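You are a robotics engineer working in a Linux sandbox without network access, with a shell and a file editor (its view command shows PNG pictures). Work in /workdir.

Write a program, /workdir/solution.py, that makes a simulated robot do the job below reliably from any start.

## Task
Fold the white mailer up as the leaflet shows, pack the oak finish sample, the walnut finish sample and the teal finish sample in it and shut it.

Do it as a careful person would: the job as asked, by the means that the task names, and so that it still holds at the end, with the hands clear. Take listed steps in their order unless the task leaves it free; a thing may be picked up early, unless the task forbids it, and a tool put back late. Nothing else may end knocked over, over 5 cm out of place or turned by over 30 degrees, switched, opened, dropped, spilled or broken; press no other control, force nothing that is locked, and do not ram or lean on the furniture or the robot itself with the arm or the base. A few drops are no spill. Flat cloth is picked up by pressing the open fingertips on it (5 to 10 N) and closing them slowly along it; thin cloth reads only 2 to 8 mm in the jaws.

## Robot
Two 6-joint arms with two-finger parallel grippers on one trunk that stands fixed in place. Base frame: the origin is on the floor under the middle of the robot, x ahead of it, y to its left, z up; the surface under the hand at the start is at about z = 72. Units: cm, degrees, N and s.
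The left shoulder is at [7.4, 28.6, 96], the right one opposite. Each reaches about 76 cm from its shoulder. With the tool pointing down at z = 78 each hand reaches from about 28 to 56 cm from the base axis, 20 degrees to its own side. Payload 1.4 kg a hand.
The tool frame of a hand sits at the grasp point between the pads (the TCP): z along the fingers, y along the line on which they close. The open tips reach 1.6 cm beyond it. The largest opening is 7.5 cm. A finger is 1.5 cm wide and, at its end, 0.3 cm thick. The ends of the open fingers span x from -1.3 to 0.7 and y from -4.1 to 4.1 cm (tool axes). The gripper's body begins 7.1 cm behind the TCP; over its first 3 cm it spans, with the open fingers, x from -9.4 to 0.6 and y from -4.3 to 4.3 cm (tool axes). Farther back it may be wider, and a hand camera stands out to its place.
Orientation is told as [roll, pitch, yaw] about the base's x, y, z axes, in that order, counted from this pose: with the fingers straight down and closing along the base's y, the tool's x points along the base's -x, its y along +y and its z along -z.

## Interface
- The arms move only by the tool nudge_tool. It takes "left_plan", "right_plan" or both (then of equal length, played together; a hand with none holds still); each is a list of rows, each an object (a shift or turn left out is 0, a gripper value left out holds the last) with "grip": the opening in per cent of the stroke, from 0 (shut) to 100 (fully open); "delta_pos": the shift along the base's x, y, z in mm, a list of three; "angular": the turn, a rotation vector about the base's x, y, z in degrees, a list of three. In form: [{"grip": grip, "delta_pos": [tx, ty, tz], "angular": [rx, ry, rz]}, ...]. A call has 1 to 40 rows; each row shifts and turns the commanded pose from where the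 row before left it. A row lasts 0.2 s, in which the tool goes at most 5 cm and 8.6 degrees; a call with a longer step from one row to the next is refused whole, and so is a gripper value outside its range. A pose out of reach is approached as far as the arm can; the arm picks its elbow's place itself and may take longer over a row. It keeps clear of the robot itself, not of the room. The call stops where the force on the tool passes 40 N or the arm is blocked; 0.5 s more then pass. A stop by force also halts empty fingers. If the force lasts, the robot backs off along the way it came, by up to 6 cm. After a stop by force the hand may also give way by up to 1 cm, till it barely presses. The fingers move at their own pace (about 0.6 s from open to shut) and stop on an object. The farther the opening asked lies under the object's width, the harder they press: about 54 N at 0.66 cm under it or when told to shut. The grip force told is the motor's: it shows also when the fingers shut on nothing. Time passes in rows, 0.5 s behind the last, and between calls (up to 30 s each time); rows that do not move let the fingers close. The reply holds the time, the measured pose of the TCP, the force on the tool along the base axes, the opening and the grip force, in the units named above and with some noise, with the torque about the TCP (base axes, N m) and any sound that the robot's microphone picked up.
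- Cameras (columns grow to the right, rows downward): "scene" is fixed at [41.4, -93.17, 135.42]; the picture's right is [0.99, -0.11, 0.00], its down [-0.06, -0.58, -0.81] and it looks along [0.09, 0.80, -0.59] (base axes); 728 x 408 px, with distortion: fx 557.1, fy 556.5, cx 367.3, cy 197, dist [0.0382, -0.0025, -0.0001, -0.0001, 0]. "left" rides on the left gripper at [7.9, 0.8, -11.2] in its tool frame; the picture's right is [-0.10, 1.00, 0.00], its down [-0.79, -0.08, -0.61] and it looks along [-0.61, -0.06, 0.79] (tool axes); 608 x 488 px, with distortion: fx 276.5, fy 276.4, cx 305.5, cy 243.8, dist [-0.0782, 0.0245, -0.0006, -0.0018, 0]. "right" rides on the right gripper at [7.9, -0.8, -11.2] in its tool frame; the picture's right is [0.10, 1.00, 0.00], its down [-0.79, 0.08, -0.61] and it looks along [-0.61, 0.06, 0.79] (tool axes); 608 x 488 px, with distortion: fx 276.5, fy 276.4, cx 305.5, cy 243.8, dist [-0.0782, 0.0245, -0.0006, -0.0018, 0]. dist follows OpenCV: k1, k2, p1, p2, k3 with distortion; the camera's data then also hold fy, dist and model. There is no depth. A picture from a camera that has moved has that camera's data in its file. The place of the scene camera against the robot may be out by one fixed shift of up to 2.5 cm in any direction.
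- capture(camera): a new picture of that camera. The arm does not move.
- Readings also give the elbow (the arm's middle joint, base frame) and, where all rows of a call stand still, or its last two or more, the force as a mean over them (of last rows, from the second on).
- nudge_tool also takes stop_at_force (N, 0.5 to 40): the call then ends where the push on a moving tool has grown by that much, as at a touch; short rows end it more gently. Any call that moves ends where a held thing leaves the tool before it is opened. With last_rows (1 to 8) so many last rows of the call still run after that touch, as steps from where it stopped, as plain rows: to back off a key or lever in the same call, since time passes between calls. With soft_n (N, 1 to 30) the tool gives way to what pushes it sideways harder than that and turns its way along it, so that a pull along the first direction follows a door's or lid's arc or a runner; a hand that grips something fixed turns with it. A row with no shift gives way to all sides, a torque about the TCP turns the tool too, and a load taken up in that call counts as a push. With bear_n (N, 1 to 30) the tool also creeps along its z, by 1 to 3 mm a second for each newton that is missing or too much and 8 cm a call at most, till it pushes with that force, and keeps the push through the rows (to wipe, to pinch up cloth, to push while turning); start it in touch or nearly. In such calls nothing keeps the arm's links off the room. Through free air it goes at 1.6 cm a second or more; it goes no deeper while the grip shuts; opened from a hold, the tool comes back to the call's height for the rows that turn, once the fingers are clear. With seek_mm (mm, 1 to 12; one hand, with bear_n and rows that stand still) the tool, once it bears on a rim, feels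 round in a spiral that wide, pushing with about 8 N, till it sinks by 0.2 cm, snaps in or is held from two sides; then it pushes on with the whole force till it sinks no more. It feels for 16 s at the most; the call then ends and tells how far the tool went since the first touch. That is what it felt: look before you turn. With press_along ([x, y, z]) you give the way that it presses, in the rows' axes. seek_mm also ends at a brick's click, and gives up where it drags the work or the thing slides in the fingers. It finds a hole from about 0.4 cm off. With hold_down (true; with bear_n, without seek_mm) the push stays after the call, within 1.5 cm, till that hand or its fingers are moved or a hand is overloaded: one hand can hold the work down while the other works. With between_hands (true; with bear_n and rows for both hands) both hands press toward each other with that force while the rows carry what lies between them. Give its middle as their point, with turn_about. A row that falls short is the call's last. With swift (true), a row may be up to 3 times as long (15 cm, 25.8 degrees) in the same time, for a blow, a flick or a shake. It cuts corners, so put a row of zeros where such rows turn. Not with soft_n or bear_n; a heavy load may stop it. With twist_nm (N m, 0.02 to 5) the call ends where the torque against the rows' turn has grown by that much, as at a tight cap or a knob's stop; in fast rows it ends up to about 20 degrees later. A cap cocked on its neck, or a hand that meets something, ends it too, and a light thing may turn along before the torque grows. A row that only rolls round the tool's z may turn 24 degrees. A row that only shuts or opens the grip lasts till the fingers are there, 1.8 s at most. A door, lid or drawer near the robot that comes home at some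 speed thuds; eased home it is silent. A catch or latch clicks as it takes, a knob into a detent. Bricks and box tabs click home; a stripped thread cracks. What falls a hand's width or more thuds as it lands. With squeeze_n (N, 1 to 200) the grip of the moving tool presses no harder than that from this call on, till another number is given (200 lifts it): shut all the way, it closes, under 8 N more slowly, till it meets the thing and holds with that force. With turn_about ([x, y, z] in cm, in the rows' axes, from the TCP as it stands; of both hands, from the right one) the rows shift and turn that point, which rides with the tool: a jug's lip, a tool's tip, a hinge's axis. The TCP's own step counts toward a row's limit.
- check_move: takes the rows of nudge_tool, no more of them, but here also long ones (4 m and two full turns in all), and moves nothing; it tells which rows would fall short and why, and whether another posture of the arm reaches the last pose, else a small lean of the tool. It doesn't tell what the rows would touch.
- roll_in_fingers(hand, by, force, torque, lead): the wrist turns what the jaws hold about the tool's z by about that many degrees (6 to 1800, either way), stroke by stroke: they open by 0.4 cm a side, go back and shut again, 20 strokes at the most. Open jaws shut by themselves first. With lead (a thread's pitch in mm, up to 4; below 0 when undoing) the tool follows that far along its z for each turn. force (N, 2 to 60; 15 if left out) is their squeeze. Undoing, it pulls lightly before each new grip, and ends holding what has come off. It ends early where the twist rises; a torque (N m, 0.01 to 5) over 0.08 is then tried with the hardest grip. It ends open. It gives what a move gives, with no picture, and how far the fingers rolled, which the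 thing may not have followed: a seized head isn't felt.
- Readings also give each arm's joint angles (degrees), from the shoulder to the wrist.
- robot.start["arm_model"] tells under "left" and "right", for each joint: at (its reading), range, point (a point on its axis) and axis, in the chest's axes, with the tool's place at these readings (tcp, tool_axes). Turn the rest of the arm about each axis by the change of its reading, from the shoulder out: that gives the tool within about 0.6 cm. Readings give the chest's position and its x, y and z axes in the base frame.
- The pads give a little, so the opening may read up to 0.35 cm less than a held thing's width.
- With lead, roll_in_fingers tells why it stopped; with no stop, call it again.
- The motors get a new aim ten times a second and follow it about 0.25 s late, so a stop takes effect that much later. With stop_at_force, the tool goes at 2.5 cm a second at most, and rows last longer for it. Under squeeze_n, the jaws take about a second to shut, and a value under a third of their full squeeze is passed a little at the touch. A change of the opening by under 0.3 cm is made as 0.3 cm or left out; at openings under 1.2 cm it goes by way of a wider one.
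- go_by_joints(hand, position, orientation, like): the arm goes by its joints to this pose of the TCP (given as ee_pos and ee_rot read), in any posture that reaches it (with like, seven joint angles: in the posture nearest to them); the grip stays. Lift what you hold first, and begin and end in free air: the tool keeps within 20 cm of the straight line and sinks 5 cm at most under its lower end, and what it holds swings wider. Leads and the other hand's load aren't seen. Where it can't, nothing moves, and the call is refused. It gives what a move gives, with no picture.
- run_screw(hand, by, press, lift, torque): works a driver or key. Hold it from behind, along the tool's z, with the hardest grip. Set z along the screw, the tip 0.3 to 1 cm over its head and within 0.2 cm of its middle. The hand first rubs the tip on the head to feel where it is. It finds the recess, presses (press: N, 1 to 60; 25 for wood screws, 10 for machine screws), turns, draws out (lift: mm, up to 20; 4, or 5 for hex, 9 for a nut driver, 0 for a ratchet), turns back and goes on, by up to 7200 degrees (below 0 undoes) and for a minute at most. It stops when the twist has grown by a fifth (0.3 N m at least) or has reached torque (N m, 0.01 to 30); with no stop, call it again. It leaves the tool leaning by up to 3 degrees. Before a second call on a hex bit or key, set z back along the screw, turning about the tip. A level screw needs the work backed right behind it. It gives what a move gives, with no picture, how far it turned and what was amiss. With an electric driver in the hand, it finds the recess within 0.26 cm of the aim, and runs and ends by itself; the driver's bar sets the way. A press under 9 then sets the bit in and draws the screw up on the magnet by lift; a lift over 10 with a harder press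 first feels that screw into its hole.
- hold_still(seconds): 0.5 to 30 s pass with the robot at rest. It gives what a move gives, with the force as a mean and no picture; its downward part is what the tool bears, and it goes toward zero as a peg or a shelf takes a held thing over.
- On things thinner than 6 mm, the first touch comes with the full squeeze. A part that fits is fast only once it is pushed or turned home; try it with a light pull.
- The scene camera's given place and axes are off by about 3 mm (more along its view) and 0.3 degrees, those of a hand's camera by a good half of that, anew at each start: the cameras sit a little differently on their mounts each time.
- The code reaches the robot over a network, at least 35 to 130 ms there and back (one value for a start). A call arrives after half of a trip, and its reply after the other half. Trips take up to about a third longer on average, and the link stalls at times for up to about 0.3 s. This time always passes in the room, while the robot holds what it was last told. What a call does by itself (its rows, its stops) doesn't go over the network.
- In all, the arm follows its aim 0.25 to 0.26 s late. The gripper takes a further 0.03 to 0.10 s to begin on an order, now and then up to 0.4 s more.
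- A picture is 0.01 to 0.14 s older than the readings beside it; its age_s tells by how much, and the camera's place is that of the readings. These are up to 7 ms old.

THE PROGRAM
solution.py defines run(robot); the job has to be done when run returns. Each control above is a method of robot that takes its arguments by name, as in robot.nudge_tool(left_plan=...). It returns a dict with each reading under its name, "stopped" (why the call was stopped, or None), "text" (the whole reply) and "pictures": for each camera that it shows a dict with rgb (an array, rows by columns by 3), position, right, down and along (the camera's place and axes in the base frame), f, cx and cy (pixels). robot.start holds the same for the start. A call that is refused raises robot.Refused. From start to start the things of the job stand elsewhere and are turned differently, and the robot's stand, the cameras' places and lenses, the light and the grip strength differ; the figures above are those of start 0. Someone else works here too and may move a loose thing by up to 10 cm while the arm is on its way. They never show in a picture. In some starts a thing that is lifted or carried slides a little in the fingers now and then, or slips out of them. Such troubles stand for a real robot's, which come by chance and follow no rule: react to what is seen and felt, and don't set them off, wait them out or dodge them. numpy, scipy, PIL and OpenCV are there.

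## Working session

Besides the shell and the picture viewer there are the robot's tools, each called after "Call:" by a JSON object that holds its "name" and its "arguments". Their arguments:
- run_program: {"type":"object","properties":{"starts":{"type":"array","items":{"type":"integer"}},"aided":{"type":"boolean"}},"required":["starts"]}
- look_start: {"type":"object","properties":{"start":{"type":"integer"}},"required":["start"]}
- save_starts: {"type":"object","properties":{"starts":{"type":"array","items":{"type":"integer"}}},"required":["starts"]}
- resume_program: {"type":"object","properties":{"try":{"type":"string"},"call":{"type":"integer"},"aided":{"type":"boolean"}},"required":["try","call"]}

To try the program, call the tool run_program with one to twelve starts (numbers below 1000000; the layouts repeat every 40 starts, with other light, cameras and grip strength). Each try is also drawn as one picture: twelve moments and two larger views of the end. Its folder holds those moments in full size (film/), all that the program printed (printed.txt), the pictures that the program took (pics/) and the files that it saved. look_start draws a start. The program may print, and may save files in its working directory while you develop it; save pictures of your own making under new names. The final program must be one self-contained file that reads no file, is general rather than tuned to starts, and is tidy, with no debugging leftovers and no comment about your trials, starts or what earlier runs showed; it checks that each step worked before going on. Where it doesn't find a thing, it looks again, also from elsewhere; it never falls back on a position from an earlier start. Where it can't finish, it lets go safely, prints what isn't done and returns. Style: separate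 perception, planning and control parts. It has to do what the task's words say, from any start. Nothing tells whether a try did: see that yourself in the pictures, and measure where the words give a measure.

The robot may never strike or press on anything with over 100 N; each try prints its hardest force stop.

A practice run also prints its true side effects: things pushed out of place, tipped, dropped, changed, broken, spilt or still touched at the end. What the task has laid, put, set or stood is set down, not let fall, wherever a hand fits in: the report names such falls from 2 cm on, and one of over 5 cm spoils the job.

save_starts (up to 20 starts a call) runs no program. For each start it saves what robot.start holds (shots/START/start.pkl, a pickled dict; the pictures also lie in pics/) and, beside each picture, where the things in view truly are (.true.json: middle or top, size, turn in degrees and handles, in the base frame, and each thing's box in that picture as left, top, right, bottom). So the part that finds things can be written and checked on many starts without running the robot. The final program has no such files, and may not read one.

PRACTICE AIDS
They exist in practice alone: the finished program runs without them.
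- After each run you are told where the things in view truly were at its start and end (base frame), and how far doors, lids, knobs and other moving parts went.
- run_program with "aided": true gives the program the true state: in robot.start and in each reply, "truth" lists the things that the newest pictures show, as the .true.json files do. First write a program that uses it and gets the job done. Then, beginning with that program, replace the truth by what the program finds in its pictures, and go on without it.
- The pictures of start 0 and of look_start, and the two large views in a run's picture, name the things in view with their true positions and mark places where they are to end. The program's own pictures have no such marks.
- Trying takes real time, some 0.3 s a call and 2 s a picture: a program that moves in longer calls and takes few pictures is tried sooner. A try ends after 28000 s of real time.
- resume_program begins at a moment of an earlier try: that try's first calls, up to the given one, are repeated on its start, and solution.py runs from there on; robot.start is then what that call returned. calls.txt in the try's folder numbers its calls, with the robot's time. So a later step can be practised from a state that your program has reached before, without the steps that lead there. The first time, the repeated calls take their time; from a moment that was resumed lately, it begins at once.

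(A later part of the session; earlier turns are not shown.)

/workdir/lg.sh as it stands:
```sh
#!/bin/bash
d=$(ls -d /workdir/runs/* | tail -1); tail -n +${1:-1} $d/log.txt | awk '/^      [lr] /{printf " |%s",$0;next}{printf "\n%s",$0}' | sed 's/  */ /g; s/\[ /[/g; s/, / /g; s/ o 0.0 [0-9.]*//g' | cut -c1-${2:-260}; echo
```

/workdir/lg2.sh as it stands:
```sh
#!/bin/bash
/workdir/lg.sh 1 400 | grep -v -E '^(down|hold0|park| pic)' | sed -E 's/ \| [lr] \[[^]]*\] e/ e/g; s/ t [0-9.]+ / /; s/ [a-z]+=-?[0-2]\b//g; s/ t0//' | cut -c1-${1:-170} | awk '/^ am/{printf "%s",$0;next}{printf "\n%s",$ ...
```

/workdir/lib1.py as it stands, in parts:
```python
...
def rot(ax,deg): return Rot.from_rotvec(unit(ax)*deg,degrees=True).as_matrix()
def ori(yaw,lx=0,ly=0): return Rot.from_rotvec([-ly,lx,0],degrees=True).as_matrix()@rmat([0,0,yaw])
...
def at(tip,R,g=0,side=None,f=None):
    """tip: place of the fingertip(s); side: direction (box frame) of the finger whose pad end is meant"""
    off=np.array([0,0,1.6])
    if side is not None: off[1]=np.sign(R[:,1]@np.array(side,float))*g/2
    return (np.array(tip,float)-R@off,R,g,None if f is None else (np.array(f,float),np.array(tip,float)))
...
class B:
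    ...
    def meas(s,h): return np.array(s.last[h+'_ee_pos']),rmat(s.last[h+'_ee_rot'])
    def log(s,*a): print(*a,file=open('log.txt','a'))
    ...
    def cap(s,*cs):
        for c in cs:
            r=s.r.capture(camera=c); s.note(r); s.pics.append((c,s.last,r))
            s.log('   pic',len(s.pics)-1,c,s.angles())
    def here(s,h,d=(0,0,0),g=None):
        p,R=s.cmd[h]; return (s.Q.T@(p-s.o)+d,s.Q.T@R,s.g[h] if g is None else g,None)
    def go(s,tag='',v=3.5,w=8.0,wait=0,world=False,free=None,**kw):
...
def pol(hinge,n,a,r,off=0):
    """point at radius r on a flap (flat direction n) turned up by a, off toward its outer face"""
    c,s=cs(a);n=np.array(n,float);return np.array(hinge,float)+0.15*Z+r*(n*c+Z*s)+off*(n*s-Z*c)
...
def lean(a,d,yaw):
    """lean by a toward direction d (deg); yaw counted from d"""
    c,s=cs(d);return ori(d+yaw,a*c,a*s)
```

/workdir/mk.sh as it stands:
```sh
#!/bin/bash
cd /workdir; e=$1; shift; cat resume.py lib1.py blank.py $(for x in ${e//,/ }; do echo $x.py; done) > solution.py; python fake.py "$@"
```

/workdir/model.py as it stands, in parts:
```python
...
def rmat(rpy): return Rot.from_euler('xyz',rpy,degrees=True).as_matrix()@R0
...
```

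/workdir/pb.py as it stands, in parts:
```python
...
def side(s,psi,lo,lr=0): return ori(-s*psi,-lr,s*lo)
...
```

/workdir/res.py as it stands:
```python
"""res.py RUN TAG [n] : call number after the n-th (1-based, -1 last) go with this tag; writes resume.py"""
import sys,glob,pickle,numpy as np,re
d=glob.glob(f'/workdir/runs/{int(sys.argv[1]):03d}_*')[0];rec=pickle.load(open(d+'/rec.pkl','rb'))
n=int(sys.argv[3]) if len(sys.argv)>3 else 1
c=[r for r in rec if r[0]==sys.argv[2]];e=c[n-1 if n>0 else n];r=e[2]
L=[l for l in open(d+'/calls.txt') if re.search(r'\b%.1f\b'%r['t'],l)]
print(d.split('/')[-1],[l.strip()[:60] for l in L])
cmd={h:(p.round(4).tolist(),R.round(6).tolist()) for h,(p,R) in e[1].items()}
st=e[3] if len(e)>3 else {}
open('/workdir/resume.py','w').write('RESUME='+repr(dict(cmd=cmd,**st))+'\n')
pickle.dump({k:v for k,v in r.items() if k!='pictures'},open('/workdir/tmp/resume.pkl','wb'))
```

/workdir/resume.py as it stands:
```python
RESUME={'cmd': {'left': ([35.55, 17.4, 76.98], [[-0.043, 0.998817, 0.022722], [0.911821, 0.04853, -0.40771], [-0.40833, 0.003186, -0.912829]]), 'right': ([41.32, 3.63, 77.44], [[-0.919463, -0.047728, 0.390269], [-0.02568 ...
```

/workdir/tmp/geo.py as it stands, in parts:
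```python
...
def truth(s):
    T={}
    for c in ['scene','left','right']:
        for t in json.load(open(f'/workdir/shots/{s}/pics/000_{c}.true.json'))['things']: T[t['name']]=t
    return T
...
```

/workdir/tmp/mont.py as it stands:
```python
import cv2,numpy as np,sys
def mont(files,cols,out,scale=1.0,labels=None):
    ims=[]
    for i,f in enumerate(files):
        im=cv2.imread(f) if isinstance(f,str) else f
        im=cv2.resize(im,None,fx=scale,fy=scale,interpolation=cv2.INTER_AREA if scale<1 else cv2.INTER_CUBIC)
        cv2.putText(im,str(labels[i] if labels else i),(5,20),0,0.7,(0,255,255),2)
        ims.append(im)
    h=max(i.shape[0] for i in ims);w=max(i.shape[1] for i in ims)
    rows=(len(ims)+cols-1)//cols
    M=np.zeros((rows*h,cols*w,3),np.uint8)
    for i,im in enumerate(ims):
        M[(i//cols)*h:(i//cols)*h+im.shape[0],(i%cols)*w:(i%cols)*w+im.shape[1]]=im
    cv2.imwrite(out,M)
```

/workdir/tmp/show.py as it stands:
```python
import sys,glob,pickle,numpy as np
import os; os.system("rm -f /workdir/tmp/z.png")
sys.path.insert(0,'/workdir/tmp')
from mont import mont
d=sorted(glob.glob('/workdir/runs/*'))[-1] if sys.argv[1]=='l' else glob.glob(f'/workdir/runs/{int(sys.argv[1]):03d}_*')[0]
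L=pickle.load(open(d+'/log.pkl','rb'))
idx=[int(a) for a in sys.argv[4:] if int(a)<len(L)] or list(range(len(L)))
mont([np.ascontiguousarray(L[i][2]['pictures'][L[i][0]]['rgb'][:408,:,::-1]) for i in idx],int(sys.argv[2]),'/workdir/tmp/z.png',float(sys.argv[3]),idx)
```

View /workdir/tmp/z.png

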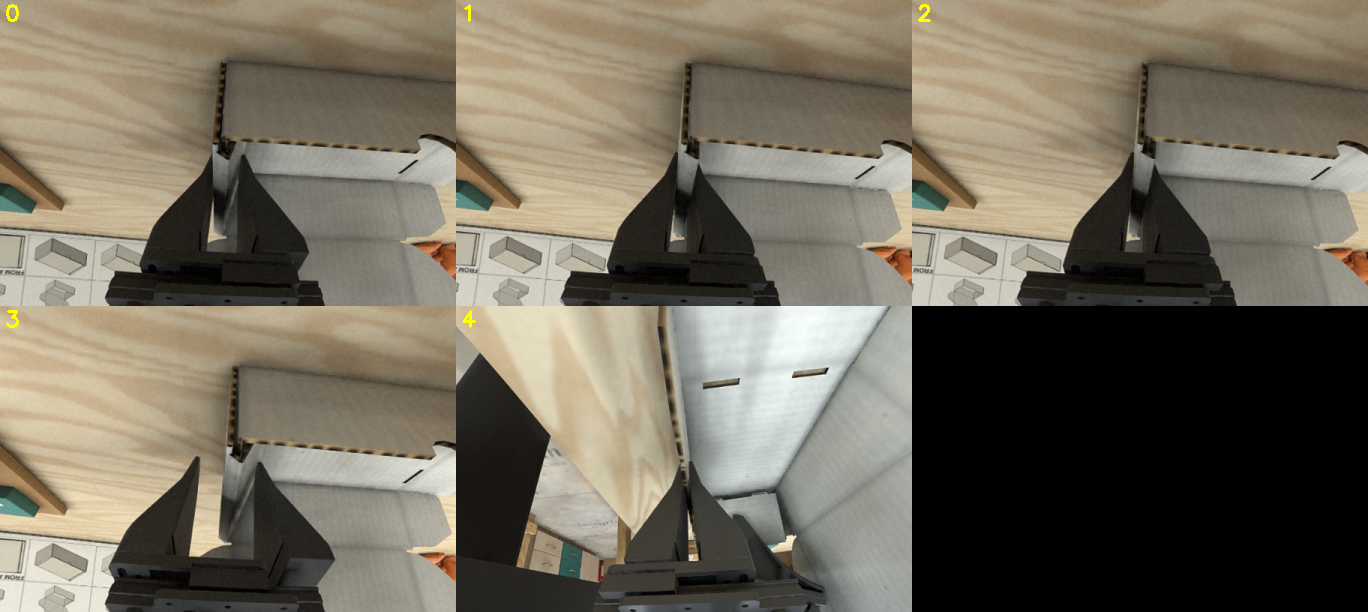

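```bash
cd /workdir
python res.py 45 pinch 1 && cat > e9.py <<'E'
def main(b):
    b.A=dict(fw=90,bw=88,rbe=90,rfe=90,row=90,rwt=90,riw=90);fl='row rwt riw rbe rfe'
    P=lambda lr:ori(0,-lr,0);y=-9.2;x=0.3
    b.go('lean',R=[at([x,y+0.8,3.8],P(22),3),at([x+2.2,y+0.8,2.5],P(43),3)],v=1.5,w=4,free=fl)
    b.cap('right')
    b.go('pinch',R=at([x+2.2,y,2.0],P(43),1.25),v=0.7,wait=4,squeeze_n=200,free=fl)
    b.cap('right')
    for F in (0,6,14,22):
        b.go('hold',R=at([x+2.2,y,0.8],P(43),1.25,f=-F*Z*(not b.fake)),v=0.7,wait=2,free=fl)
    b.cap('right')
    b.go('hold',R=b.here('right',g=0.8),wait=4)
    b.cap('right')
    b.go('open',R=[at([x+2.2,y,1.4],P(43),0.8),at([x+2.2,y,1.4],P(43),4)],v=1,wait=3)
    b.cap('right','left')
E
./mk.sh pb,e9 21 -v
```

```text
045_start21 ['132 245.6 s nudge_tool']
!! lean ik0.0 arms 3.3 m5 m5 plat 10.5 cam low 3.8 cam card 0.1 r.root rlw r[ 48  47 100   1 119  37] lim56
   pinch ik0.0 arms 4.6 rail m5 plat 10.6 cam low 3.3 cam card 1.3 r.f2 base r[ 47  46 102  -1 119  37] lim59
!! hold ik0.0 arms 4.1 rail m5 plat 10.7 cam low 2.1 cam card 0.2 r.f2 base r[ 47  48 102  -3 119  37] lim59
!! hold ik0.0 arms 4.1 rail m5 plat 10.8 cam low 2.1 cam card 0.2 r.f2 base r[ 47  48 102  -3 119  37] lim59
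!! hold ik0.0 arms 4.1 rail m5 plat 10.8 cam low 2.1 cam card 0.2 r.f2 base r[ 47  48 102  -3 119  37] lim59
!! hold ik0.0 arms 4.1 rail m5 plat 10.8 cam low 2.1 cam card 0.2 r.f2 base r[ 47  48 102  -3 119  37] lim59
   hold ik0.0 arms 4.1 rail m5 plat 10.8 cam low 2.1 cam  r[ 47  48 102  -3 119  37] lim59
   open ik0.0 arms 4.4 rail m5 plat 10.7 cam low 2.7 cam  r[ 47  47 102  -2 119  37] lim59
time 12
```

Call:
{"name": "resume_program", "arguments": {"try": "045_start21", "call": 132, "aided": true}}

```text
start 21: the program ran to its end; ended at 266 s after 14 calls; force stops 0; side effects: sample mailer front is still touched; sample mailer right inner is still touched; sample mailer right roll is still touched; picture: runs/046_start21/film.png
truly, at the start (base frame, cm): white mailer middle [40.7, 5.3, 72.1], turned -67.0 degrees; oak finish sample middle [36.9, -24.5, 74.2], turned -94.0 degrees; white mailer inside top [41.0, 5.5, 72.3], turned -67.0 degrees; walnut finish sample middle [45.8, -25.0, 74.2], turned -94.0 degrees; teal finish sample middle [54.8, -25.6, 74.2], turned -94.0 degrees; white mailer front wall middle [32.5, 1.8, 72.1], turned to 0.0 degrees (shut 90.0, open 0.0); white mailer left front ear middle [27.9, 12.9, 72.1], turned to -0.0 degrees (shut 90.0, open 0.0); sample board middle [45.8, -25.0, 72.7], turned -94.0 degrees; white mailer right front ear middle [37.3, -9.2, 72.1], turned to -0.0 degrees (shut 90.0, open 0.0); white mailer left outer wall middle [35.5, 17.3, 72.1], turned to -0.0 degrees (shut 90.0, open 0.0); white mailer right inner wall middle [48.6, -13.3, 72.1], turned to 0.0 degrees (shut 90.0, open 0.0); white mailer left wall top middle [34.1, 20.6, 72.1], turned to 0.0 degrees (shut 90.0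, open 0.0); white mailer right wall top middle [47.2, -10.0, 72.1], turned to 0.0 degrees (shut 90.0, open 0.0); white mailer right outer wall middle [45.8, -6.7, 72.1], turned to -0.0 degrees (shut 90.0, open 0.0); white mailer left inner wall middle [32.7, 23.9, 72.1], turned to 0.0 degrees (shut 90.0, open 0.0); white mailer back wall middle [48.9, 8.8, 72.1], turned to -0.0 degrees (shut 90.0, open 0.0)
truly, at the end (base frame, cm): white mailer middle [42.3, 11.5, 72.2], turned -87.0 degrees; oak finish sample middle [36.9, -24.5, 74.2], turned -94.0 degrees; white mailer inside top [42.7, 11.6, 72.4], turned -87.0 degrees; teal finish sample middle [54.8, -25.6, 74.2], turned -94.0 degrees; white mailer right outer wall middle [42.9, 1.6, 75.4], turned to 88.9 degrees (shut 90.0, open 0.0); white mailer right inner wall middle [42.8, 3.3, 76.1], turned to 102.2 degrees (shut 90.0, open 0.0); white mailer right back ear middle [46.4, 2.2, 75.6], turned to 89.3 degrees (shut 90.0, open 0.0); white mailer right wall top middle [42.9, 1.8, 78.8], turned to 57.5 degrees (shut 90.0, open 0.0); white mailer right front ear middle [39.5, 1.8, 75.5], turned to 89.3 degrees (shut 90.0, open 0.0); white mailer front wall middle [36.4, 11.2, 75.4], turned to 85.2 degrees (shut 90.0, open 0.0); white mailer left front ear middle [35.7, 23.2, 75.4], turned to -1.0 degrees (shut 90.0, open 0.0); white mailer back wall middle [48.4, 11.9, 75.4], turned to 82.1 degrees (shut 90.0, open 0.0); white mailer left outer wall middle [41.6, 24.6, 72.3], turned to 0.5 degrees (shut 90.0, open 0.0); white mailer right lid wing middle [50.1, 0.8, 84.1], turned to 1.4 degrees (shut 90.0, open 0.0); white mailer left wall top middle [41.3, 28.2, 72.4], turned to 1.2 degrees (shut 90.0,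 open 0.0); white mailer left back ear middle [47.7, 23.8, 75.4], turned to -0.7 degrees (shut 90.0, open 0.0)
truly, parts that move: white mailer front wall turns from 90 (shut) to 0 (open) degrees: 0 at the start, 0 to 86.2 on the way, 85.2 at the end; white mailer left front ear turns from 90 (shut) to 0 (open) degrees: -0 at the start, -1 to -0 on the way, -1 at the end; white mailer right front ear turns from 90 (shut) to 0 (open) degrees: -0 at the start, -0 to 90 on the way, 89.3 at the end; white mailer left outer wall turns from 90 (shut) to 0 (open) degrees: -0 at the start, -0 to 0.7 on the way, 0.5 at the end; white mailer right inner wall turns from 90 (shut) to 0 (open) degrees: 0 at the start, 0 to 123.4 on the way, 102.2 at the end; white mailer left wall top turns from 90 (shut) to 0 (open) degrees: 0 at the start, 0 to 1.2 on the way, 1.2 at the end; white mailer right wall top turns from 90 (shut) to 0 (open) degrees: 0 at the start, 0 to 66.9 on the way, 57.5 at the end; white mailer right outer wall turns from 90 (shut) to 0 (open) degrees: -0 at the start, -0 to 90.4 on the way, 88.9 at the end
```

```bash
cd /workdir && ./lg2.sh 220; python tmp/show.py l 3 0.75
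```

```text
lean M[0.5 0.4 0.2] -86 bw=79 fw=86 rbe=89 rfe=89 riw=110 row=90 rwt=50 e [-0.2 1. 0.1] F [0.4 1.6 1.0] o 2.99 0.9
pinch M[0.6 0.5 0.2] -86 bw=80 fw=86 rbe=90 rfe=90 riw=123 row=90 rwt=50 e [-0.1 1.2 0.5] F [-0.1 1.2 2.9] o 1.39 12.1
hold M[0.6 0.5 0.2] -86 bw=80 fw=86 rbe=90 rfe=90 riw=122 row=90 rwt=53 e [-0.2 1.2 1.6] F [-1.4 0.5 6.0] o 1.28 5.9
hold M[0.6 0.5 0.2] -86 bw=81 fw=86 rbe=90 rfe=90 riw=122 row=90 rwt=54 stopped in row 2 (right hand): the held thing left the tool; the commanded pose is now the measured one e [-0.1 1.3 1.7] F [-0.6 -1.3 0.8] o 1.24 3.
hold M[0.6 0.5 0.2] -86 bw=81 fw=86 rbe=90 rfe=90 riw=118 row=90 rwt=59 e [-0.5 1.2 1.1] F [-2.4 0.7 19.5] o 1.19 0.5
hold M[0.5 0.5 0.2] -86 bw=82 fw=86 rbe=90 rfe=90 riw=112 row=90 rwt=66 e [-1.1 0.9 0.2] F [-1.3 2.3 28.0] o 1.19 0.0
hold M[0.6 0.5 0.2] -86 bw=82 fw=86 rbe=90 rfe=90 riw=113 row=90 rwt=67 e [8.4 7.5 9. ] F [-2.2 0.2 26.6] o 0.88 18.7
open M[0.7 0.3 0.2] -87 bw=82 fw=85 rbe=89 rfe=89 riw=102 row=89 rwt=58 e [0.1 1.3 1.1] F [-0.7 -0.4 2.8] o 4.03 0.4
```

View /workdir/tmp/z.png

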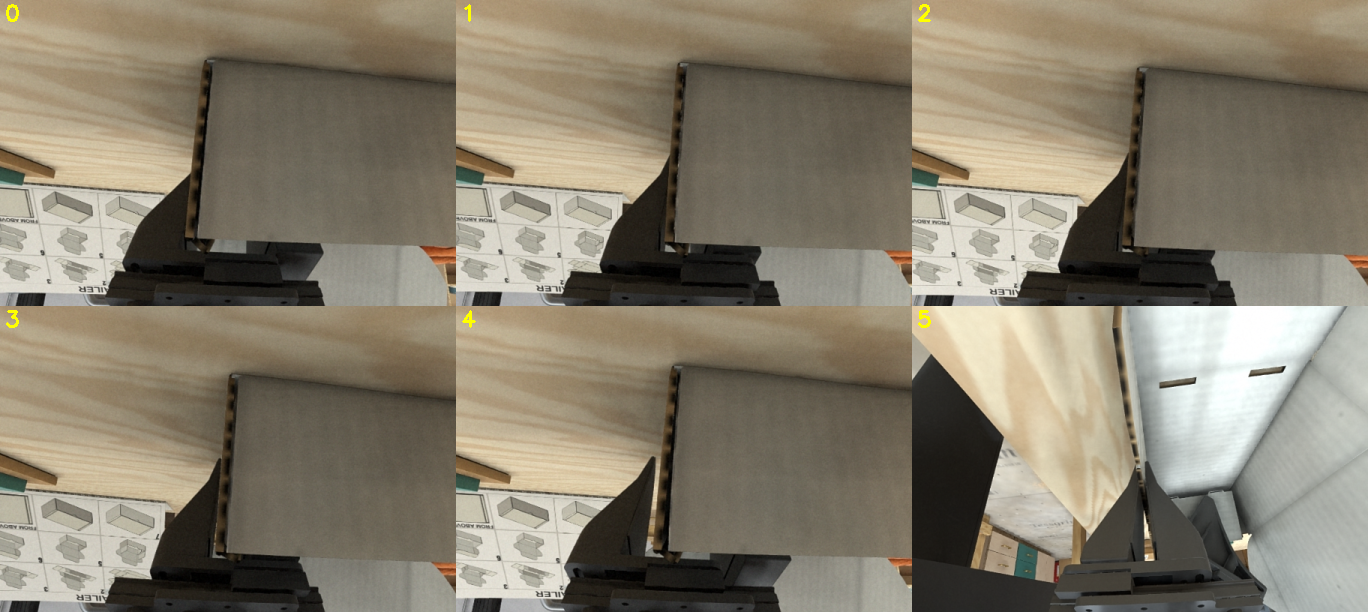

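```bash
cd /workdir
python - <<'E'
import sys;sys.path.insert(0,'tmp')
from geo import truth
T=truth(21)
for k,v in T.items():
    if 'mailer' in k: print(k,{a:b for a,b in v.items() if a not in('name','box','centre')})
E
python res.py 46 hold 4 && cat > e9.py <<'E'
def main(b):
    b.A=dict(fw=90,bw=88,rbe=90,rfe=90,row=90,rwt=90,riw=90);fl='row rwt riw rbe rfe base'
    P=lambda lr:ori(0,-lr,0);y=-8.8;x=0.5;nf=not b.fake
    RP=lambda F,g,z=0.8:at([x+2.2,y,z],P(43),g,f=-F*Z*nf)
    p=np.array([-5.2,5.4,3.55]);Q=rot(Y,7)@side(1,90,25)
    b.go('hold',R=RP(0,1.4,2.2),L=at(p,Q,0,f=-8*Z+2*X),v=1,wait=2)
    b.go('hold',R=RP(8,1.2),v=1,wait=2)
    b.go('hold',R=RP(8,0),v=1,wait=4)
    b.go('open',L=[at(p,Q,0),at(p,Q,3)],wait=2)
    S=lean(55,80,-90)
    b.go('off',L=[at(p-Q[:,2]*5,Q,3),at([-5,13,14],Q,3),at([0,20,10],lean(45,90,-90)),at([8.5,18,4],S)],free='fw')
    b.go('in',L=at([8.3,8,3.6],S),v=2,free='')
    for F in (2,6,10):
        b.go('hold',L=at([6.3,8,3.6],S,f=-F*X*nf),v=1,wait=2,free='bw lbe')
    b.cap('scene','right','left')
    b.go('hold',R=RP(22,0),v=1,wait=2)
    b.go('hold',R=RP(22,1.25),v=1,wait=4)
    b.go('hold',R=RP(22,0.8),v=1,wait=4)
    b.go('open',R=[RP(0,0.8,1.6),RP(0,4,1.6)],L=[at([6.8,8,3.6],S),at([8.3,8,3.6],S)],v=1,wait=3)
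    b.cap('right','left')
E
./mk.sh pb,e9 21
```

```text
white mailer {'size': [19.6, 11.3, 0.3], 'yaw': -67.0, 'tilt': 0, 'foot_top_z': [72.0, 72.3]}
white mailer inside {'top': [41.0, 5.5, 72.3], 'size': [15.2, 8.6], 'yaw': -67.0}
white mailer front wall {'moves': 'turns', 'axis': [-0.39, 0.92, 0.0], 'pivot': [35.5, 3.1, 72.1], 'now': 0.0, 'shut_open': [90.0, 0.0]}
white mailer left front ear {'handles': [[27.5, 14.8, 72.1]], 'moves': 'turns', 'axis': [0.92, 0.39, 0.0], 'pivot': [28.7, 10.5, 72.1], 'now': -0.0, 'shut_open': [90.0, 0.0]}
white mailer right front ear {'handles': [[38.5, -10.8, 72.1]], 'moves': 'turns', 'axis': [-0.92, -0.39, 0.0], 'pivot': [36.2, -7.0, 72.1], 'now': -0.0, 'shut_open': [90.0, 0.0]}
white mailer left outer wall {'moves': 'turns', 'axis': [0.92, 0.39, 0.0], 'pivot': [36.8, 14.3, 72.1], 'now': -0.0, 'shut_open': [90.0, 0.0]}
white mailer right inner wall {'handles': [[49.6, -15.5, 72.1]], 'moves': 'turns', 'axis': [-0.92, -0.39, 0.0], 'pivot': [47.4, -10.3, 72.1], 'now': 0.0, 'shut_open': [90.0, 0.0]}
white mailer left wall top {'moves': 'turns', 'axis': [0.92, 0.39, 0.0], 'pivot': [34.2, 20.3, 72.1], 'now': 0.0, 'shut_open': [90.0, 0.0]}
white mailer right wall top {'moves': 'turns', 'axis': [-0.92, -0.39, 0.0], 'pivot': [47.1, -9.7, 72.1], 'now': 0.0, 'shut_open': [90.0, 0.0]}
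white mailer right outer wall {'moves': 'turns', 'axis': [-0.92, -0.39, 0.0], 'pivot': [44.5, -3.7, 72.1], 'now': -0.0, 'shut_open': [90.0, 0.0]}
white mailer left inner wall {'handles': [[31.8, 26.1, 72.1]], 'moves': 'turns', 'axis': [0.92, 0.39, 0.0], 'pivot': [34.0, 20.9, 72.1], 'now': 0.0, 'shut_open': [90.0, 0.0]}
white mailer back wall {'moves': 'turns', 'axis': [0.39, -0.92, 0.0], 'pivot': [45.9, 7.5, 72.1], 'now': -0.0, 'shut_open': [90.0, 0.0]}
046_start21 ['140 259.4 s nudge_tool']
!! off ik3.5 arms 3.5 root m5 plat 15.7 cam low 3.5 rail card 0.0 l.m5 tuck l[-15  98   2  88  41 -36] lim0
!! in ik3.6 arms 15.9 f2 rail plat 21.9 fore low 3.3 rail card 1.7 l.f2 bw l[ -4  81  39  77  37 -21] lim0
!! hold ik0.0 arms 15.1 f2 rail plat 22.8 cam low 5.1 rail card 0.3 l.f2 llw l[ -4  74  54  69  37 -21] lim14
!! hold ik0.0 arms 15.1 f2 rail plat 22.8 cam low 5.1 rail card 0.3 l.f2 llw l[ -4  74  54  69  37 -21] lim19
!! hold ik0.0 arms 15.1 f2 rail plat 22.8 cam low 5.1 rail card 0.3 l.f2 llw l[ -4  74  54  69  37 -21] lim19
time 25
```

```bash
cd /workdir && sed -i 's/S=lean(55,80,-90)/S=lean(55,96,-90)/; s/at(\[-5,13,14\],Q,3),at(\[0,20,10\],lean(45,90,-90)),at(\[8.5,18,4\],S)/at([-7,15,13],Q,3),at([-3,20,10],lean(45,110,-90)),at([2,19,4],S),at([8.3,17.5,3.6],S)/' e9.py && ./mk.sh pb,e9 21
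```

```text
!! off ik0.0 arms 3.5 root m5 plat 9.6 cam low 5.1 rail card 0.0 l.m5 tuck l[-18  71  60  63  36 -16] lim25
!! hold ik0.0 arms 15.0 f2 rail plat 19.6 cam low 5.1 rail card 0.0 l.f2 llw l[-6 59 85 34 35  3] lim33
!! hold ik0.0 arms 15.0 f2 rail plat 19.6 cam low 5.1 rail card 0.0 l.f2 llw l[-6 59 85 34 35  3] lim33
!! hold ik0.0 arms 15.0 f2 rail plat 19.6 cam low 5.1 rail card 0.0 l.f2 llw l[-6 59 85 34 35  3] lim33
time 26
```

```bash
cd /workdir && sed -i 's/at(\[-7,15,13\],Q,3),at(\[-3,20,10\],lean(45,110,-90))/at([-7,14,10],side(1,80,40,10),3),at([-5,20,9],lean(50,115,-90))/' e9.py && ./mk.sh pb,e9 21
```

```text
!! off ik0.0 arms 3.5 root m5 plat 6.0 cam low 5.1 rail card 0.0 l.m5 tuck l[-18  71  60  63  36 -16] lim25
!! hold ik0.0 arms 15.0 f2 rail plat 19.6 cam low 5.1 rail card 0.0 l.f2 llw l[-6 59 85 34 35  3] lim33
!! hold ik0.0 arms 15.0 f2 rail plat 19.6 cam low 5.1 rail card 0.0 l.f2 llw l[-6 59 85 34 35  3] lim33
!! hold ik0.0 arms 15.0 f2 rail plat 19.6 cam low 5.1 rail card 0.0 l.f2 llw l[-6 59 85 34 35  3] lim33
time 26
```

Call:
{"name": "resume_program", "arguments": {"try": "046_start21", "call": 140, "aided": true}}

```text
start 21: the program ran to its end; ended at 294 s after 18 calls; force stops 0; side effects: sample mailer right side is still touched; sample mailer right inner is still touched; sample mailer left back ear is still touched; sample mailer right roll is still touched; picture: runs/047_start21/film.png
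truly, at the start (base frame, cm): white mailer middle [40.7, 5.3, 72.1], turned -67.0 degrees; oak finish sample middle [36.9, -24.5, 74.2], turned -94.0 degrees; white mailer inside top [41.0, 5.5, 72.3], turned -67.0 degrees; walnut finish sample middle [45.8, -25.0, 74.2], turned -94.0 degrees; teal finish sample middle [54.8, -25.6, 74.2], turned -94.0 degrees; white mailer front wall middle [32.5, 1.8, 72.1], turned to 0.0 degrees (shut 90.0, open 0.0); white mailer left front ear middle [27.9, 12.9, 72.1], turned to -0.0 degrees (shut 90.0, open 0.0); sample board middle [45.8, -25.0, 72.7], turned -94.0 degrees; white mailer right front ear middle [37.3, -9.2, 72.1], turned to -0.0 degrees (shut 90.0, open 0.0); white mailer left outer wall middle [35.5, 17.3, 72.1], turned to -0.0 degrees (shut 90.0, open 0.0); white mailer right inner wall middle [48.6, -13.3, 72.1], turned to 0.0 degrees (shut 90.0, open 0.0); white mailer left wall top middle [34.1, 20.6, 72.1], turned to 0.0 degrees (shut 90.0, open 0.0); white mailer right wall top middle [47.2, -10.0, 72.1], turned to 0.0 degrees (shut 90.0, open 0.0); white mailer right outer wall middle [45.8, -6.7, 72.1], turned to -0.0 degrees (shut 90.0, open 0.0); white mailer left inner wall middle [32.7, 23.9, 72.1], turned to 0.0 degrees (shut 90.0, open 0.0); white mailer back wall middle [48.9, 8.8, 72.1], turned to -0.0 degrees (shut 90.0, open 0.0)
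truly, at the end (base frame, cm): white mailer middle [45.9, 9.2, 72.2], turned -100.0 degrees; oak finish sample middle [36.9, -24.5, 74.2], turned -94.0 degrees; white mailer inside top [46.3, 9.1, 72.3], turned -100.0 degrees; teal finish sample middle [54.8, -25.6, 74.2], turned -94.0 degrees; white mailer right inner wall middle [44.5, 1.4, 76.2], turned to 95.5 degrees (shut 90.0, open 0.0); white mailer right outer wall middle [44.2, -0.6, 75.4], turned to 88.8 degrees (shut 90.0, open 0.0); white mailer right back ear middle [48.0, -0.9, 75.7], turned to 89.2 degrees (shut 90.0, open 0.0); white mailer left outer wall middle [48.2, 22.1, 72.2], turned to -0.0 degrees (shut 90.0, open 0.0); white mailer left back ear middle [52.2, 19.4, 75.6], turned to 46.2 degrees (shut 90.0, open 0.0); white mailer right wall top middle [44.2, -0.4, 78.9], turned to 56.8 degrees (shut 90.0, open 0.0); white mailer right front ear middle [40.8, 0.4, 75.5], turned to 89.3 degrees (shut 90.0, open 0.0); white mailer left wall top middle [48.8, 25.6, 72.2], turned to 1.0 degrees (shut 90.0, open 0.0); white mailer left front ear middle [42.0, 22.0, 75.3], turned to -1.0 degrees (shut 90.0, open 0.0); white mailer left inner wall middle [49.4, 29.1, 72.3], turned to 0.4 degrees (shut 90.0, open 0.0); white mailer back wall middle [52.1, 8.1, 75.4], turned to 78.9 degrees (shut 90.0, open 0.0); white mailer front wall middle [40.0, 10.2, 75.4], turned to 83.6 degrees (shut 90.0, open 0.0)
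truly, parts that move: white mailer front wall turns from 90 (shut) to 0 (open) degrees: 0 at the start, 0 to 91.3 on the way, 83.6 at the end; white mailer left front ear turns from 90 (shut) to 0 (open) degrees: -0 at the start, -1 to -0 on the way, -1 at the end; white mailer right front ear turns from 90 (shut) to 0 (open) degrees: -0 at the start, -0 to 90 on the way, 89.3 at the end; white mailer left outer wall turns from 90 (shut) to 0 (open) degrees: -0 at the start, -0 to 0.7 on the way, -0 at the end; white mailer right inner wall turns from 90 (shut) to 0 (open) degrees: 0 at the start, 0 to 123.4 on the way, 95.5 at the end; white mailer left wall top turns from 90 (shut) to 0 (open) degrees: 0 at the start, 0 to 1.2 on the way, 1 at the end; white mailer right wall top turns from 90 (shut) to 0 (open) degrees: 0 at the start, 0 to 70.7 on the way, 56.8 at the end; white mailer right outer wall turns from 90 (shut) to 0 (open) degrees: -0 at the start, -0 to 90.4 on the way, 88.8 at the end
```

```bash
cd /workdir && ./lg2.sh 260; python tmp/show.py l 3 0.75
```

```text
hold M[1.1 0.2 0.1] -87 bw=82 fw=91 rbe=90 rfe=90 riw=115 row=90 rwt=62 e [0.6 0.3 0.1] F [-2.4 0.7 8.7] o 0.27 23.9 e [0.1 0.4 0.2] F [0.3 0.1 1.4] o 1.3 0.4
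hold M[1.1 0.2 0.1] -87 bw=82 fw=91 rbe=90 rfe=90 riw=111 row=90 rwt=69 e [-0.2 0.5 1.1] F [-2.9 -3.2 16.2] o 1.01 3.1
hold M[1.1 0.2 0.1] -87 bw=82 fw=91 rbe=90 rfe=90 riw=111 row=90 rwt=69 e [-0.2 0.4 1.1] F [-4.7 -3.4 16.1] o 0.85 58.8
open M[1.1 0.2 0.1] -87 bw=82 fw=91 rbe=90 rfe=90 riw=111 row=90 rwt=69 e [0.1 0.1 0.2] F [-0.9 0.3 -0.2] o 2.97 0.2
off M[1.1 0.2 0.1] -87 bw=82 fw=91 rbe=90 rfe=90 riw=111 row=90 rwt=69 e [0.1 0.2 0.1] F [-2.4 -2.2 0.0]
in M[2.1 -0.8 0.1] -90 bw=82 fw=91 lbe=-33 rbe=90 rfe=90 riw=111 row=90 rwt=69 e [3.7 4.4 -1.1] F [6.1 9.7 -1.8]
hold M[2.1 -0.8 0.1] -90 bw=82 fw=91 lbe=-16 rbe=90 rfe=90 riw=111 row=90 rwt=69 e [4.2 5. -1. ] F [5.7 13.1 0.5]
hold M[2.1 -0.8 0.1] -90 bw=82 fw=91 lbe=-12 rbe=90 rfe=90 riw=111 row=90 rwt=69 e [3.8 5. -0.9] F [5.2 14.9 5.8]
hold M[2.1 -0.9 0.1] -90 bw=82 fw=91 rbe=90 rfe=90 riw=111 row=90 rwt=69 e [2.6 5.1 -0.7] F [3.6 17.0 8.3]
hold M[2.3 -1.1 0.1] -91 bw=82 fw=91 lbe=88 rbe=90 rfe=90 riw=112 row=90 rwt=68 e [-0.5 -0.9 0. ] F [-3.2 -5.8 29.7] o 0.85 58.8
hold M[2.2 -1. 0.1] -90 bw=82 fw=85 lbe=89 rbe=90 rfe=90 riw=104 row=90 rwt=71 e [-0.5 -0.6 0.1] F [-1.8 -3.4 28.4] o 1.42 16.8
hold M[2.2 -0.9 0.1] -90 bw=82 fw=85 lbe=90 rbe=90 rfe=90 riw=110 row=90 rwt=70 e [-0.5 -0.8 0.1] F [-1.4 -2.9 28.3] o 0.88 26.1
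open M[4.2 -2.1 0.2] -100 bw=79 fw=84 lbe=46 rbe=89 rfe=89 riw=96 row=89 rwt=57 e [-0.5 0.4 -0.2] F [-1.6 0.7 -0.2] e [0.9 -0.5 1. ] F [0.2 -1.6 2.9] o 4.03 1.6
```

```bash
cd /workdir
python res.py 45 pinch 1 && cat > e9.py <<'E'
def main(b):
    b.A=dict(fw=90,bw=84,rbe=90,rfe=90,row=90,rwt=90,riw=90);fl='row rwt riw rbe rfe base'
    P=lambda lr:ori(0,-lr,0);y=-8.6;x=0.3;nf=not b.fake
    RP=lambda F,g,z=1.6:at([x+2.2,y,z],P(43),g,f=-F*Z*nf)
    p=np.array([-5.4,5.4,3.55]);Q=rot(Y,7)@side(1,90,25)
    b.go('lean',R=[at([x,y+0.3,3.8],P(22),3),at([x+2.2,y+0.3,2.5],P(43),3)],L=at(p,Q,0,f=-8*Z+1*X),v=1.5,w=4,free=fl+' fw')
    b.go('hold',R=RP(3,1.3),v=1,wait=2)
    b.go('hold',R=RP(3,0),v=1,wait=6,squeeze_n=11)
    b.go('open',L=[at(p,Q,0),at(p,Q,3)],wait=2)
    S=lean(48,105,-90);W=lambda a,y=11.6,f=None:at(pol([5.65,y,0],X,a,11,1.1),S,f=f)
    b.go('off',L=[at(p-Q[:,2]*5,Q,3),at([-9,14,11],side(1,80,35,15),3),at([-6,20,10],lean(48,125,-90)),at([3,19,10],S),W(66,18)],free='fw')
    b.go('in',L=W(66),v=2,free='')
    for F in (0,2,4):
        b.go('hold',L=W(94,f=-F*X*nf),v=1,wait=2,free='llw lid')
    b.cap('scene','right','left')
    for F in (10,22): b.go('hold',R=RP(F,0,0.8),v=1,wait=2)
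    b.go('hold',R=RP(22,1.25,0.8),v=1,wait=4)
    b.go('hold',R=RP(22,0,0.8),v=1,wait=4,squeeze_n=30)
    b.go('open',R=[RP(0,0,1.6),RP(0,4,1.6)],L=[W(85),W(70)],v=1,wait=3)
    b.cap('right','left')
E
./mk.sh pb,e9 21
```

```text
045_start21 ['132 245.6 s nudge_tool']
time 26
```

Call:
{"name": "resume_program", "arguments": {"try": "045_start21", "call": 132, "aided": true}}

```text
start 21: the program ran to its end; ended at 280 s after 19 calls; force stops 0; side effects: sample mailer right inner is still touched; sample mailer right roll is still touched; picture: runs/048_start21/film.png
truly, at the start (base frame, cm): white mailer middle [40.7, 5.3, 72.1], turned -67.0 degrees; oak finish sample middle [36.9, -24.5, 74.2], turned -94.0 degrees; white mailer inside top [41.0, 5.5, 72.3], turned -67.0 degrees; walnut finish sample middle [45.8, -25.0, 74.2], turned -94.0 degrees; teal finish sample middle [54.8, -25.6, 74.2], turned -94.0 degrees; white mailer front wall middle [32.5, 1.8, 72.1], turned to 0.0 degrees (shut 90.0, open 0.0); white mailer left front ear middle [27.9, 12.9, 72.1], turned to -0.0 degrees (shut 90.0, open 0.0); sample board middle [45.8, -25.0, 72.7], turned -94.0 degrees; white mailer right front ear middle [37.3, -9.2, 72.1], turned to -0.0 degrees (shut 90.0, open 0.0); white mailer left outer wall middle [35.5, 17.3, 72.1], turned to -0.0 degrees (shut 90.0, open 0.0); white mailer right inner wall middle [48.6, -13.3, 72.1], turned to 0.0 degrees (shut 90.0, open 0.0); white mailer left wall top middle [34.1, 20.6, 72.1], turned to 0.0 degrees (shut 90.0, open 0.0); white mailer right wall top middle [47.2, -10.0, 72.1], turned to 0.0 degrees (shut 90.0, open 0.0); white mailer right outer wall middle [45.8, -6.7, 72.1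], turned to -0.0 degrees (shut 90.0, open 0.0); white mailer left inner wall middle [32.7, 23.9, 72.1], turned to 0.0 degrees (shut 90.0, open 0.0); white mailer back wall middle [48.9, 8.8, 72.1], turned to -0.0 degrees (shut 90.0, open 0.0)
truly, at the end (base frame, cm): white mailer middle [42.2, 10.8, 72.1], turned -86.0 degrees; oak finish sample middle [36.9, -24.5, 74.2], turned -94.0 degrees; white mailer inside top [42.6, 10.8, 72.3], turned -86.0 degrees; teal finish sample middle [54.8, -25.6, 74.2], turned -94.0 degrees; white mailer right outer wall middle [42.9, 1.0, 75.4], turned to 89.7 degrees (shut 90.0, open 0.0); white mailer right inner wall middle [42.7, 2.7, 75.9], turned to 91.0 degrees (shut 90.0, open 0.0); white mailer right wall top middle [42.9, 1.3, 78.8], turned to 67.8 degrees (shut 90.0, open 0.0); white mailer right front ear middle [39.4, 1.0, 75.5], turned to 89.5 degrees (shut 90.0, open 0.0); white mailer left lid wing middle [46.5, 22.2, 84.1], turned to 6.1 degrees (shut 90.0, open 0.0); white mailer left back ear middle [47.0, 23.1, 75.3], turned to -0.7 degrees (shut 90.0, open 0.0); white mailer back wall middle [47.8, 11.2, 75.4], turned to 91.1 degrees (shut 90.0, open 0.0); white mailer right lid wing middle [48.2, 0.1, 84.2], turned to 1.4 degrees (shut 90.0, open 0.0); white mailer front wall middle [36.2, 10.4, 75.4], turned to 84.0 degrees (shut 90.0, open 0.0); white mailer lid middle [47.5, 11.2, 84.1], turned to 0.7 degrees (shut 90.0, open 0.0); white mailer left outer wall middle [41.3, 23.8, 72.1], turned to -0.0 degrees (shut 90.0, open 0.0); white mailer left wall top middle [41.0, 27.4, 72.2], turned to 1.0 degrees (shut 90.0, open 0.0)
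truly, parts that move: white mailer front wall turns from 90 (shut) to 0 (open) degrees: 0 at the start, 0 to 91.4 on the way, 84 at the end; white mailer left front ear turns from 90 (shut) to 0 (open) degrees: -0 at the start, -1 to -0 on the way, -1 at the end; white mailer right front ear turns from 90 (shut) to 0 (open) degrees: -0 at the start, -0 to 90 on the way, 89.5 at the end; white mailer left outer wall turns from 90 (shut) to 0 (open) degrees: -0 at the start, -0 to 0.7 on the way, -0 at the end; white mailer right inner wall turns from 90 (shut) to 0 (open) degrees: 0 at the start, 0 to 121.6 on the way, 91 at the end; white mailer left wall top turns from 90 (shut) to 0 (open) degrees: 0 at the start, 0 to 1.2 on the way, 1 at the end; white mailer right wall top turns from 90 (shut) to 0 (open) degrees: 0 at the start, 0 to 70.3 on the way, 67.8 at the end; white mailer right outer wall turns from 90 (shut) to 0 (open) degrees: -0 at the start, -0 to 90.4 on the way, 89.7 at the end
```

```bash
cd /workdir && ./lg2.sh 260
```

```text
lean M[0.6 0.1 0.1] -87 bw=79 fw=91 rbe=89 rfe=90 riw=111 row=90 rwt=50 e [0.3 0.3 0.1] F [-2.0 0.5 9.4] o 0.27 23.4 e [-0.1 0.5 -0. ] F [-0.1 0.9 0.0] o 3.02 0.1
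hold M[0.6 0.1 0.1] -87 bw=80 fw=91 rbe=90 rfe=90 riw=115 row=90 rwt=54 e [-0.2 0.5 0.7] F [-2.0 -3.2 10.8] o 1.94 13.4
hold M[0.6 0.1 0.1] -87 bw=80 fw=91 rbe=90 rfe=90 riw=121 row=90 rwt=55 e [-0.2 0.1 0.6] F [-4.0 -4.7 11.5] o 1.21 8.5
open M[0.6 0.1 0.1] -87 bw=81 fw=91 rbe=90 rfe=90 riw=122 row=90 rwt=58 e [-0.3 0.1 -0. ] F [-0.6 0.2 -0.3] o 2.97 0.1
off M[0.6 0.1 0.1] -87 bw=81 fw=91 rbe=90 rfe=90 riw=120 row=90 rwt=60 e [-0. 0.1 -0. ] F [-2.0 -1.9 -0.4]
in M[0.6 0.1 0.1] -87 bw=82 fw=91 rbe=90 rfe=90 riw=120 row=90 rwt=60 e [-0.1 0.1 -0.4] F [1.2 0.3 -0.8]
hold M[0.2 0.3 0.3] -84 t1 bw=82 fw=91 llw=17 l=8 rbe=90 rfe=90 riw=119 row=90 rwt=60 e [0.5 0.2 -0.1] F [2.4 0.8 -1.6]
hold M[0.1 0.3 0.3] -84 t1 bw=82 fw=91 llw=17 l=8 rbe=90 rfe=90 riw=119 row=90 rwt=60 e [0.2 0.2 -0.2] F [2.3 1.1 0.2]
hold M[-0.1 0.4 0.2] -83 bw=82 fw=91 llw=17 l=8 rbe=90 rfe=90 riw=119 row=90 rwt=60 e [-0.3 0.3 -0.3] F [1.3 1.7 -0.8]
hold M[-0.1 0.4 0.2] -83 bw=82 fw=91 llw=17 l=8 rbe=90 rfe=90 riw=119 row=90 rwt=61 e [-0.4 0.5 1.2] F [-2.4 -2.0 17.5] o 0.95 13.8
hold M[-0.1 0.4 0.2] -83 bw=90 fw=91 llw=10 l=4 rbe=90 rfe=90 riw=114 row=90 rwt=66 e [-1.1 0.2 0.1] F [-1.8 -1.0 27.4] o 0.95 13.3
hold M[-0.1 0.4 0.2] -83 bw=91 fw=91 llw=9 l=3 rbe=90 rfe=90 riw=108 row=90 rwt=70 e [-1.1 0.3 -0. ] F [-1.2 -0.2 28.3] o 1.24 0.2
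hold M[-0.1 0.4 0.1] -83 bw=91 fw=86 llw=8 l=3 rbe=90 rfe=90 riw=110 row=90 rwt=70 e [-1.2 0.2 -0.1] F [-2.4 -1.2 28.6] o 0.94 26.4
open M[0.6 -0.4 0.1] -86 bw=91 fw=84 llw=6 rbe=90 rfe=90 riw=91 row=90 rwt=68 e [-0. 0.1 -0.1] F [-0.9 -0.9 0.7] e [0.1 0.3 0.7] F [-2.0 -0.8 2.5] o 3.98 0.3
```

```bash
cd /workdir && python - <<'E'
import pickle,numpy as np
from model import rmat
for run in ('046','048'):
  for tag,cmd,r,st in pickle.load(open(f'runs/{run}_start21/rec.pkl','rb')):
    R=rmat(r['right_ee_rot']);p=np.array(r['right_ee_pos'])-[0,0,72]
    T={t['name']:t for t in r['truth']}
    print(run,tag,np.round(r['right_ee_rot']),'tip',np.round((p+R@[0,0,1.6])[2],2),'corner',np.round((p+R@[.65,0,1.6])[2],2),'rail',np.round((p+R@[.6,0,-7.1])[2],2),'cam',np.round((p+R@[11,0,-10.6])[2],2),r['right_force'][2],r['right_ft_torque'],T.get('white mailer right wall top',{}).get('now'))
E
```

```text
046 lean [  3. -43.   1.] tip 2.61 corner 2.17 rail 8.57 cam 4.05 1.0 [0.05, 0.04, -0.01] 50.1
046 pinch [  2. -43.   1.] tip 2.48 corner 2.04 rail 8.41 cam 3.84 2.9 [-0.04, 0.28, -0.01] 50.3
046 hold [  2. -43.   2.] tip 2.39 corner 1.94 rail 8.3 cam 3.72 6.0 [-0.16, 0.31, -0.09] 52.6
046 hold [  2. -43.   2.] tip 2.51 corner 2.06 rail 8.41 cam 3.81 0.8 [0.01, 0.0, 0.05] 54.3
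046 hold [  2. -42.   2.] tip 1.86 corner 1.42 rail 7.89 cam 3.5 19.5 [-0.33, 0.77, -0.22] 58.6
046 hold [  1. -40.   3.] tip 0.98 corner 0.56 rail 7.21 cam 3.11 28.0 [-0.49, 1.06, -0.33] 65.5
046 hold [  1. -40.   4.] tip 0.87 corner 0.45 rail 7.12 cam 3.06 26.6 [-0.13, 0.59, 0.04] 66.9
046 open [  3. -44.   1.] tip 2.46 corner 2.01 rail 8.32 cam 3.66 2.8 [-0.01, 0.1, -0.01] 57.5
048 lean [  2. -43.   1.] tip 2.49 corner 2.04 rail 8.46 cam 3.96 0.0 [0.03, 0.01, 0.06] 50.0
048 hold [  1. -43.   2.] tip 2.27 corner 1.82 rail 8.24 cam 3.74 10.8 [0.3, 0.5, 0.26] 53.9
048 hold [  0. -43.   2.] tip 2.22 corner 1.78 rail 8.21 cam 3.73 11.5 [0.26, 0.24, 0.14] 55.3
048 open [ -0. -43.   3.] tip 2.27 corner 1.83 rail 8.23 cam 3.72 5.1 [0.01, 0.12, 0.02] 57.7
048 off [ -0. -43.   2.] tip 2.25 corner 1.81 rail 8.21 cam 3.7 5.6 [-0.01, 0.16, -0.03] 59.9
048 in [ -0. -43.   2.] tip 2.25 corner 1.81 rail 8.21 cam 3.7 6.8 [-0.06, 0.34, 0.01] 60.0
048 hold [  0. -43.   3.] tip 2.27 corner 1.82 rail 8.24 cam 3.74 5.8 [0.1, 0.16, 0.31] 60.4
048 hold [  0. -43.   3.] tip 2.27 corner 1.82 rail 8.24 cam 3.74 5.8 [0.14, 0.14, 0.35] 60.5
048 hold [  0. -43.   3.] tip 2.24 corner 1.8 rail 8.23 cam 3.75 5.4 [0.12, 0.14, 0.44] 60.5
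048 hold [  0. -42.   4.] tip 1.97 corner 1.53 rail 7.99 cam 3.56 17.5 [0.0, 0.49, 0.37] 61.1
048 hold [ -1. -41.   6.] tip 0.89 corner 0.46 rail 7.09 cam 2.96 27.4 [-0.05, 0.54, 0.27] 65.5
048 hold [ -1. -40.   5.] tip 0.77 corner 0.35 rail 7.03 cam 3.01 28.3 [-0.28, 1.09, -0.04] 70.0
048 hold [ -1. -40.   6.] tip 0.74 corner 0.32 rail 7.0 cam 2.98 28.6 [-0.05, 0.55, 0.36] 70.3
048 open [  1. -44.   1.] tip 2.32 corner 1.87 rail 8.22 cam 3.6 2.5 [0.03, 0.08, 0.06] 67.8
```

```bash
cd /workdir && python res.py 48 hold 7 && cat > e9.py <<'E'
def main(b):
    fl='row rwt riw rbe rfe base'
    P=lambda lr:ori(0,-lr,0);y=-8.8;x=0.0;nf=not b.fake
    def RP(F,g,l,z=7.0,px=-3.9):
        R=P(l);c=np.array([px,y,z]);return (c-R@[0.6,0,-7.1],R,g,(-F*Z*nf,c))
    S=lean(48,105,-90);W=lambda a,y=11.6,f=None:at(pol([5.65,y,0],X,a,11,1.1),S,f=f)
    for F,l,g in ((12,46,0),(12,51,0),(22,51,0),(22,51,1.25),(22,51,0)):
        r=b.go('hold',R=RP(F,g,l,7.4),v=0.7,w=3,wait=3,squeeze_n=11,free=fl)
        p,R=b.meas('right');b.log('   ',r['right_ee_rot'],'corner',(p+R@[.65,0,1.6])[2]-72,'rail',(p+R@[.6,0,-7.1])[2]-72)
    b.cap('scene','left','right')
    b.go('hold',R=RP(22,3,51,7.4),v=0.7,wait=3)
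    b.go('hold',R=RP(0,3,51,9),L=[W(85),W(70)],v=0.7,wait=3)
    b.cap('right','left')
E
./mk.sh pb,e9 21
```

```text
048_start21 ['146 270.9 s nudge_tool']
!! hold ik0.0 arms 13.7 f2 rail plat 5.7 x13 low 1.7 cam card 0.0 r.f1 fw r[ 48  47 103  -6 121  36] lim57
time 16
```

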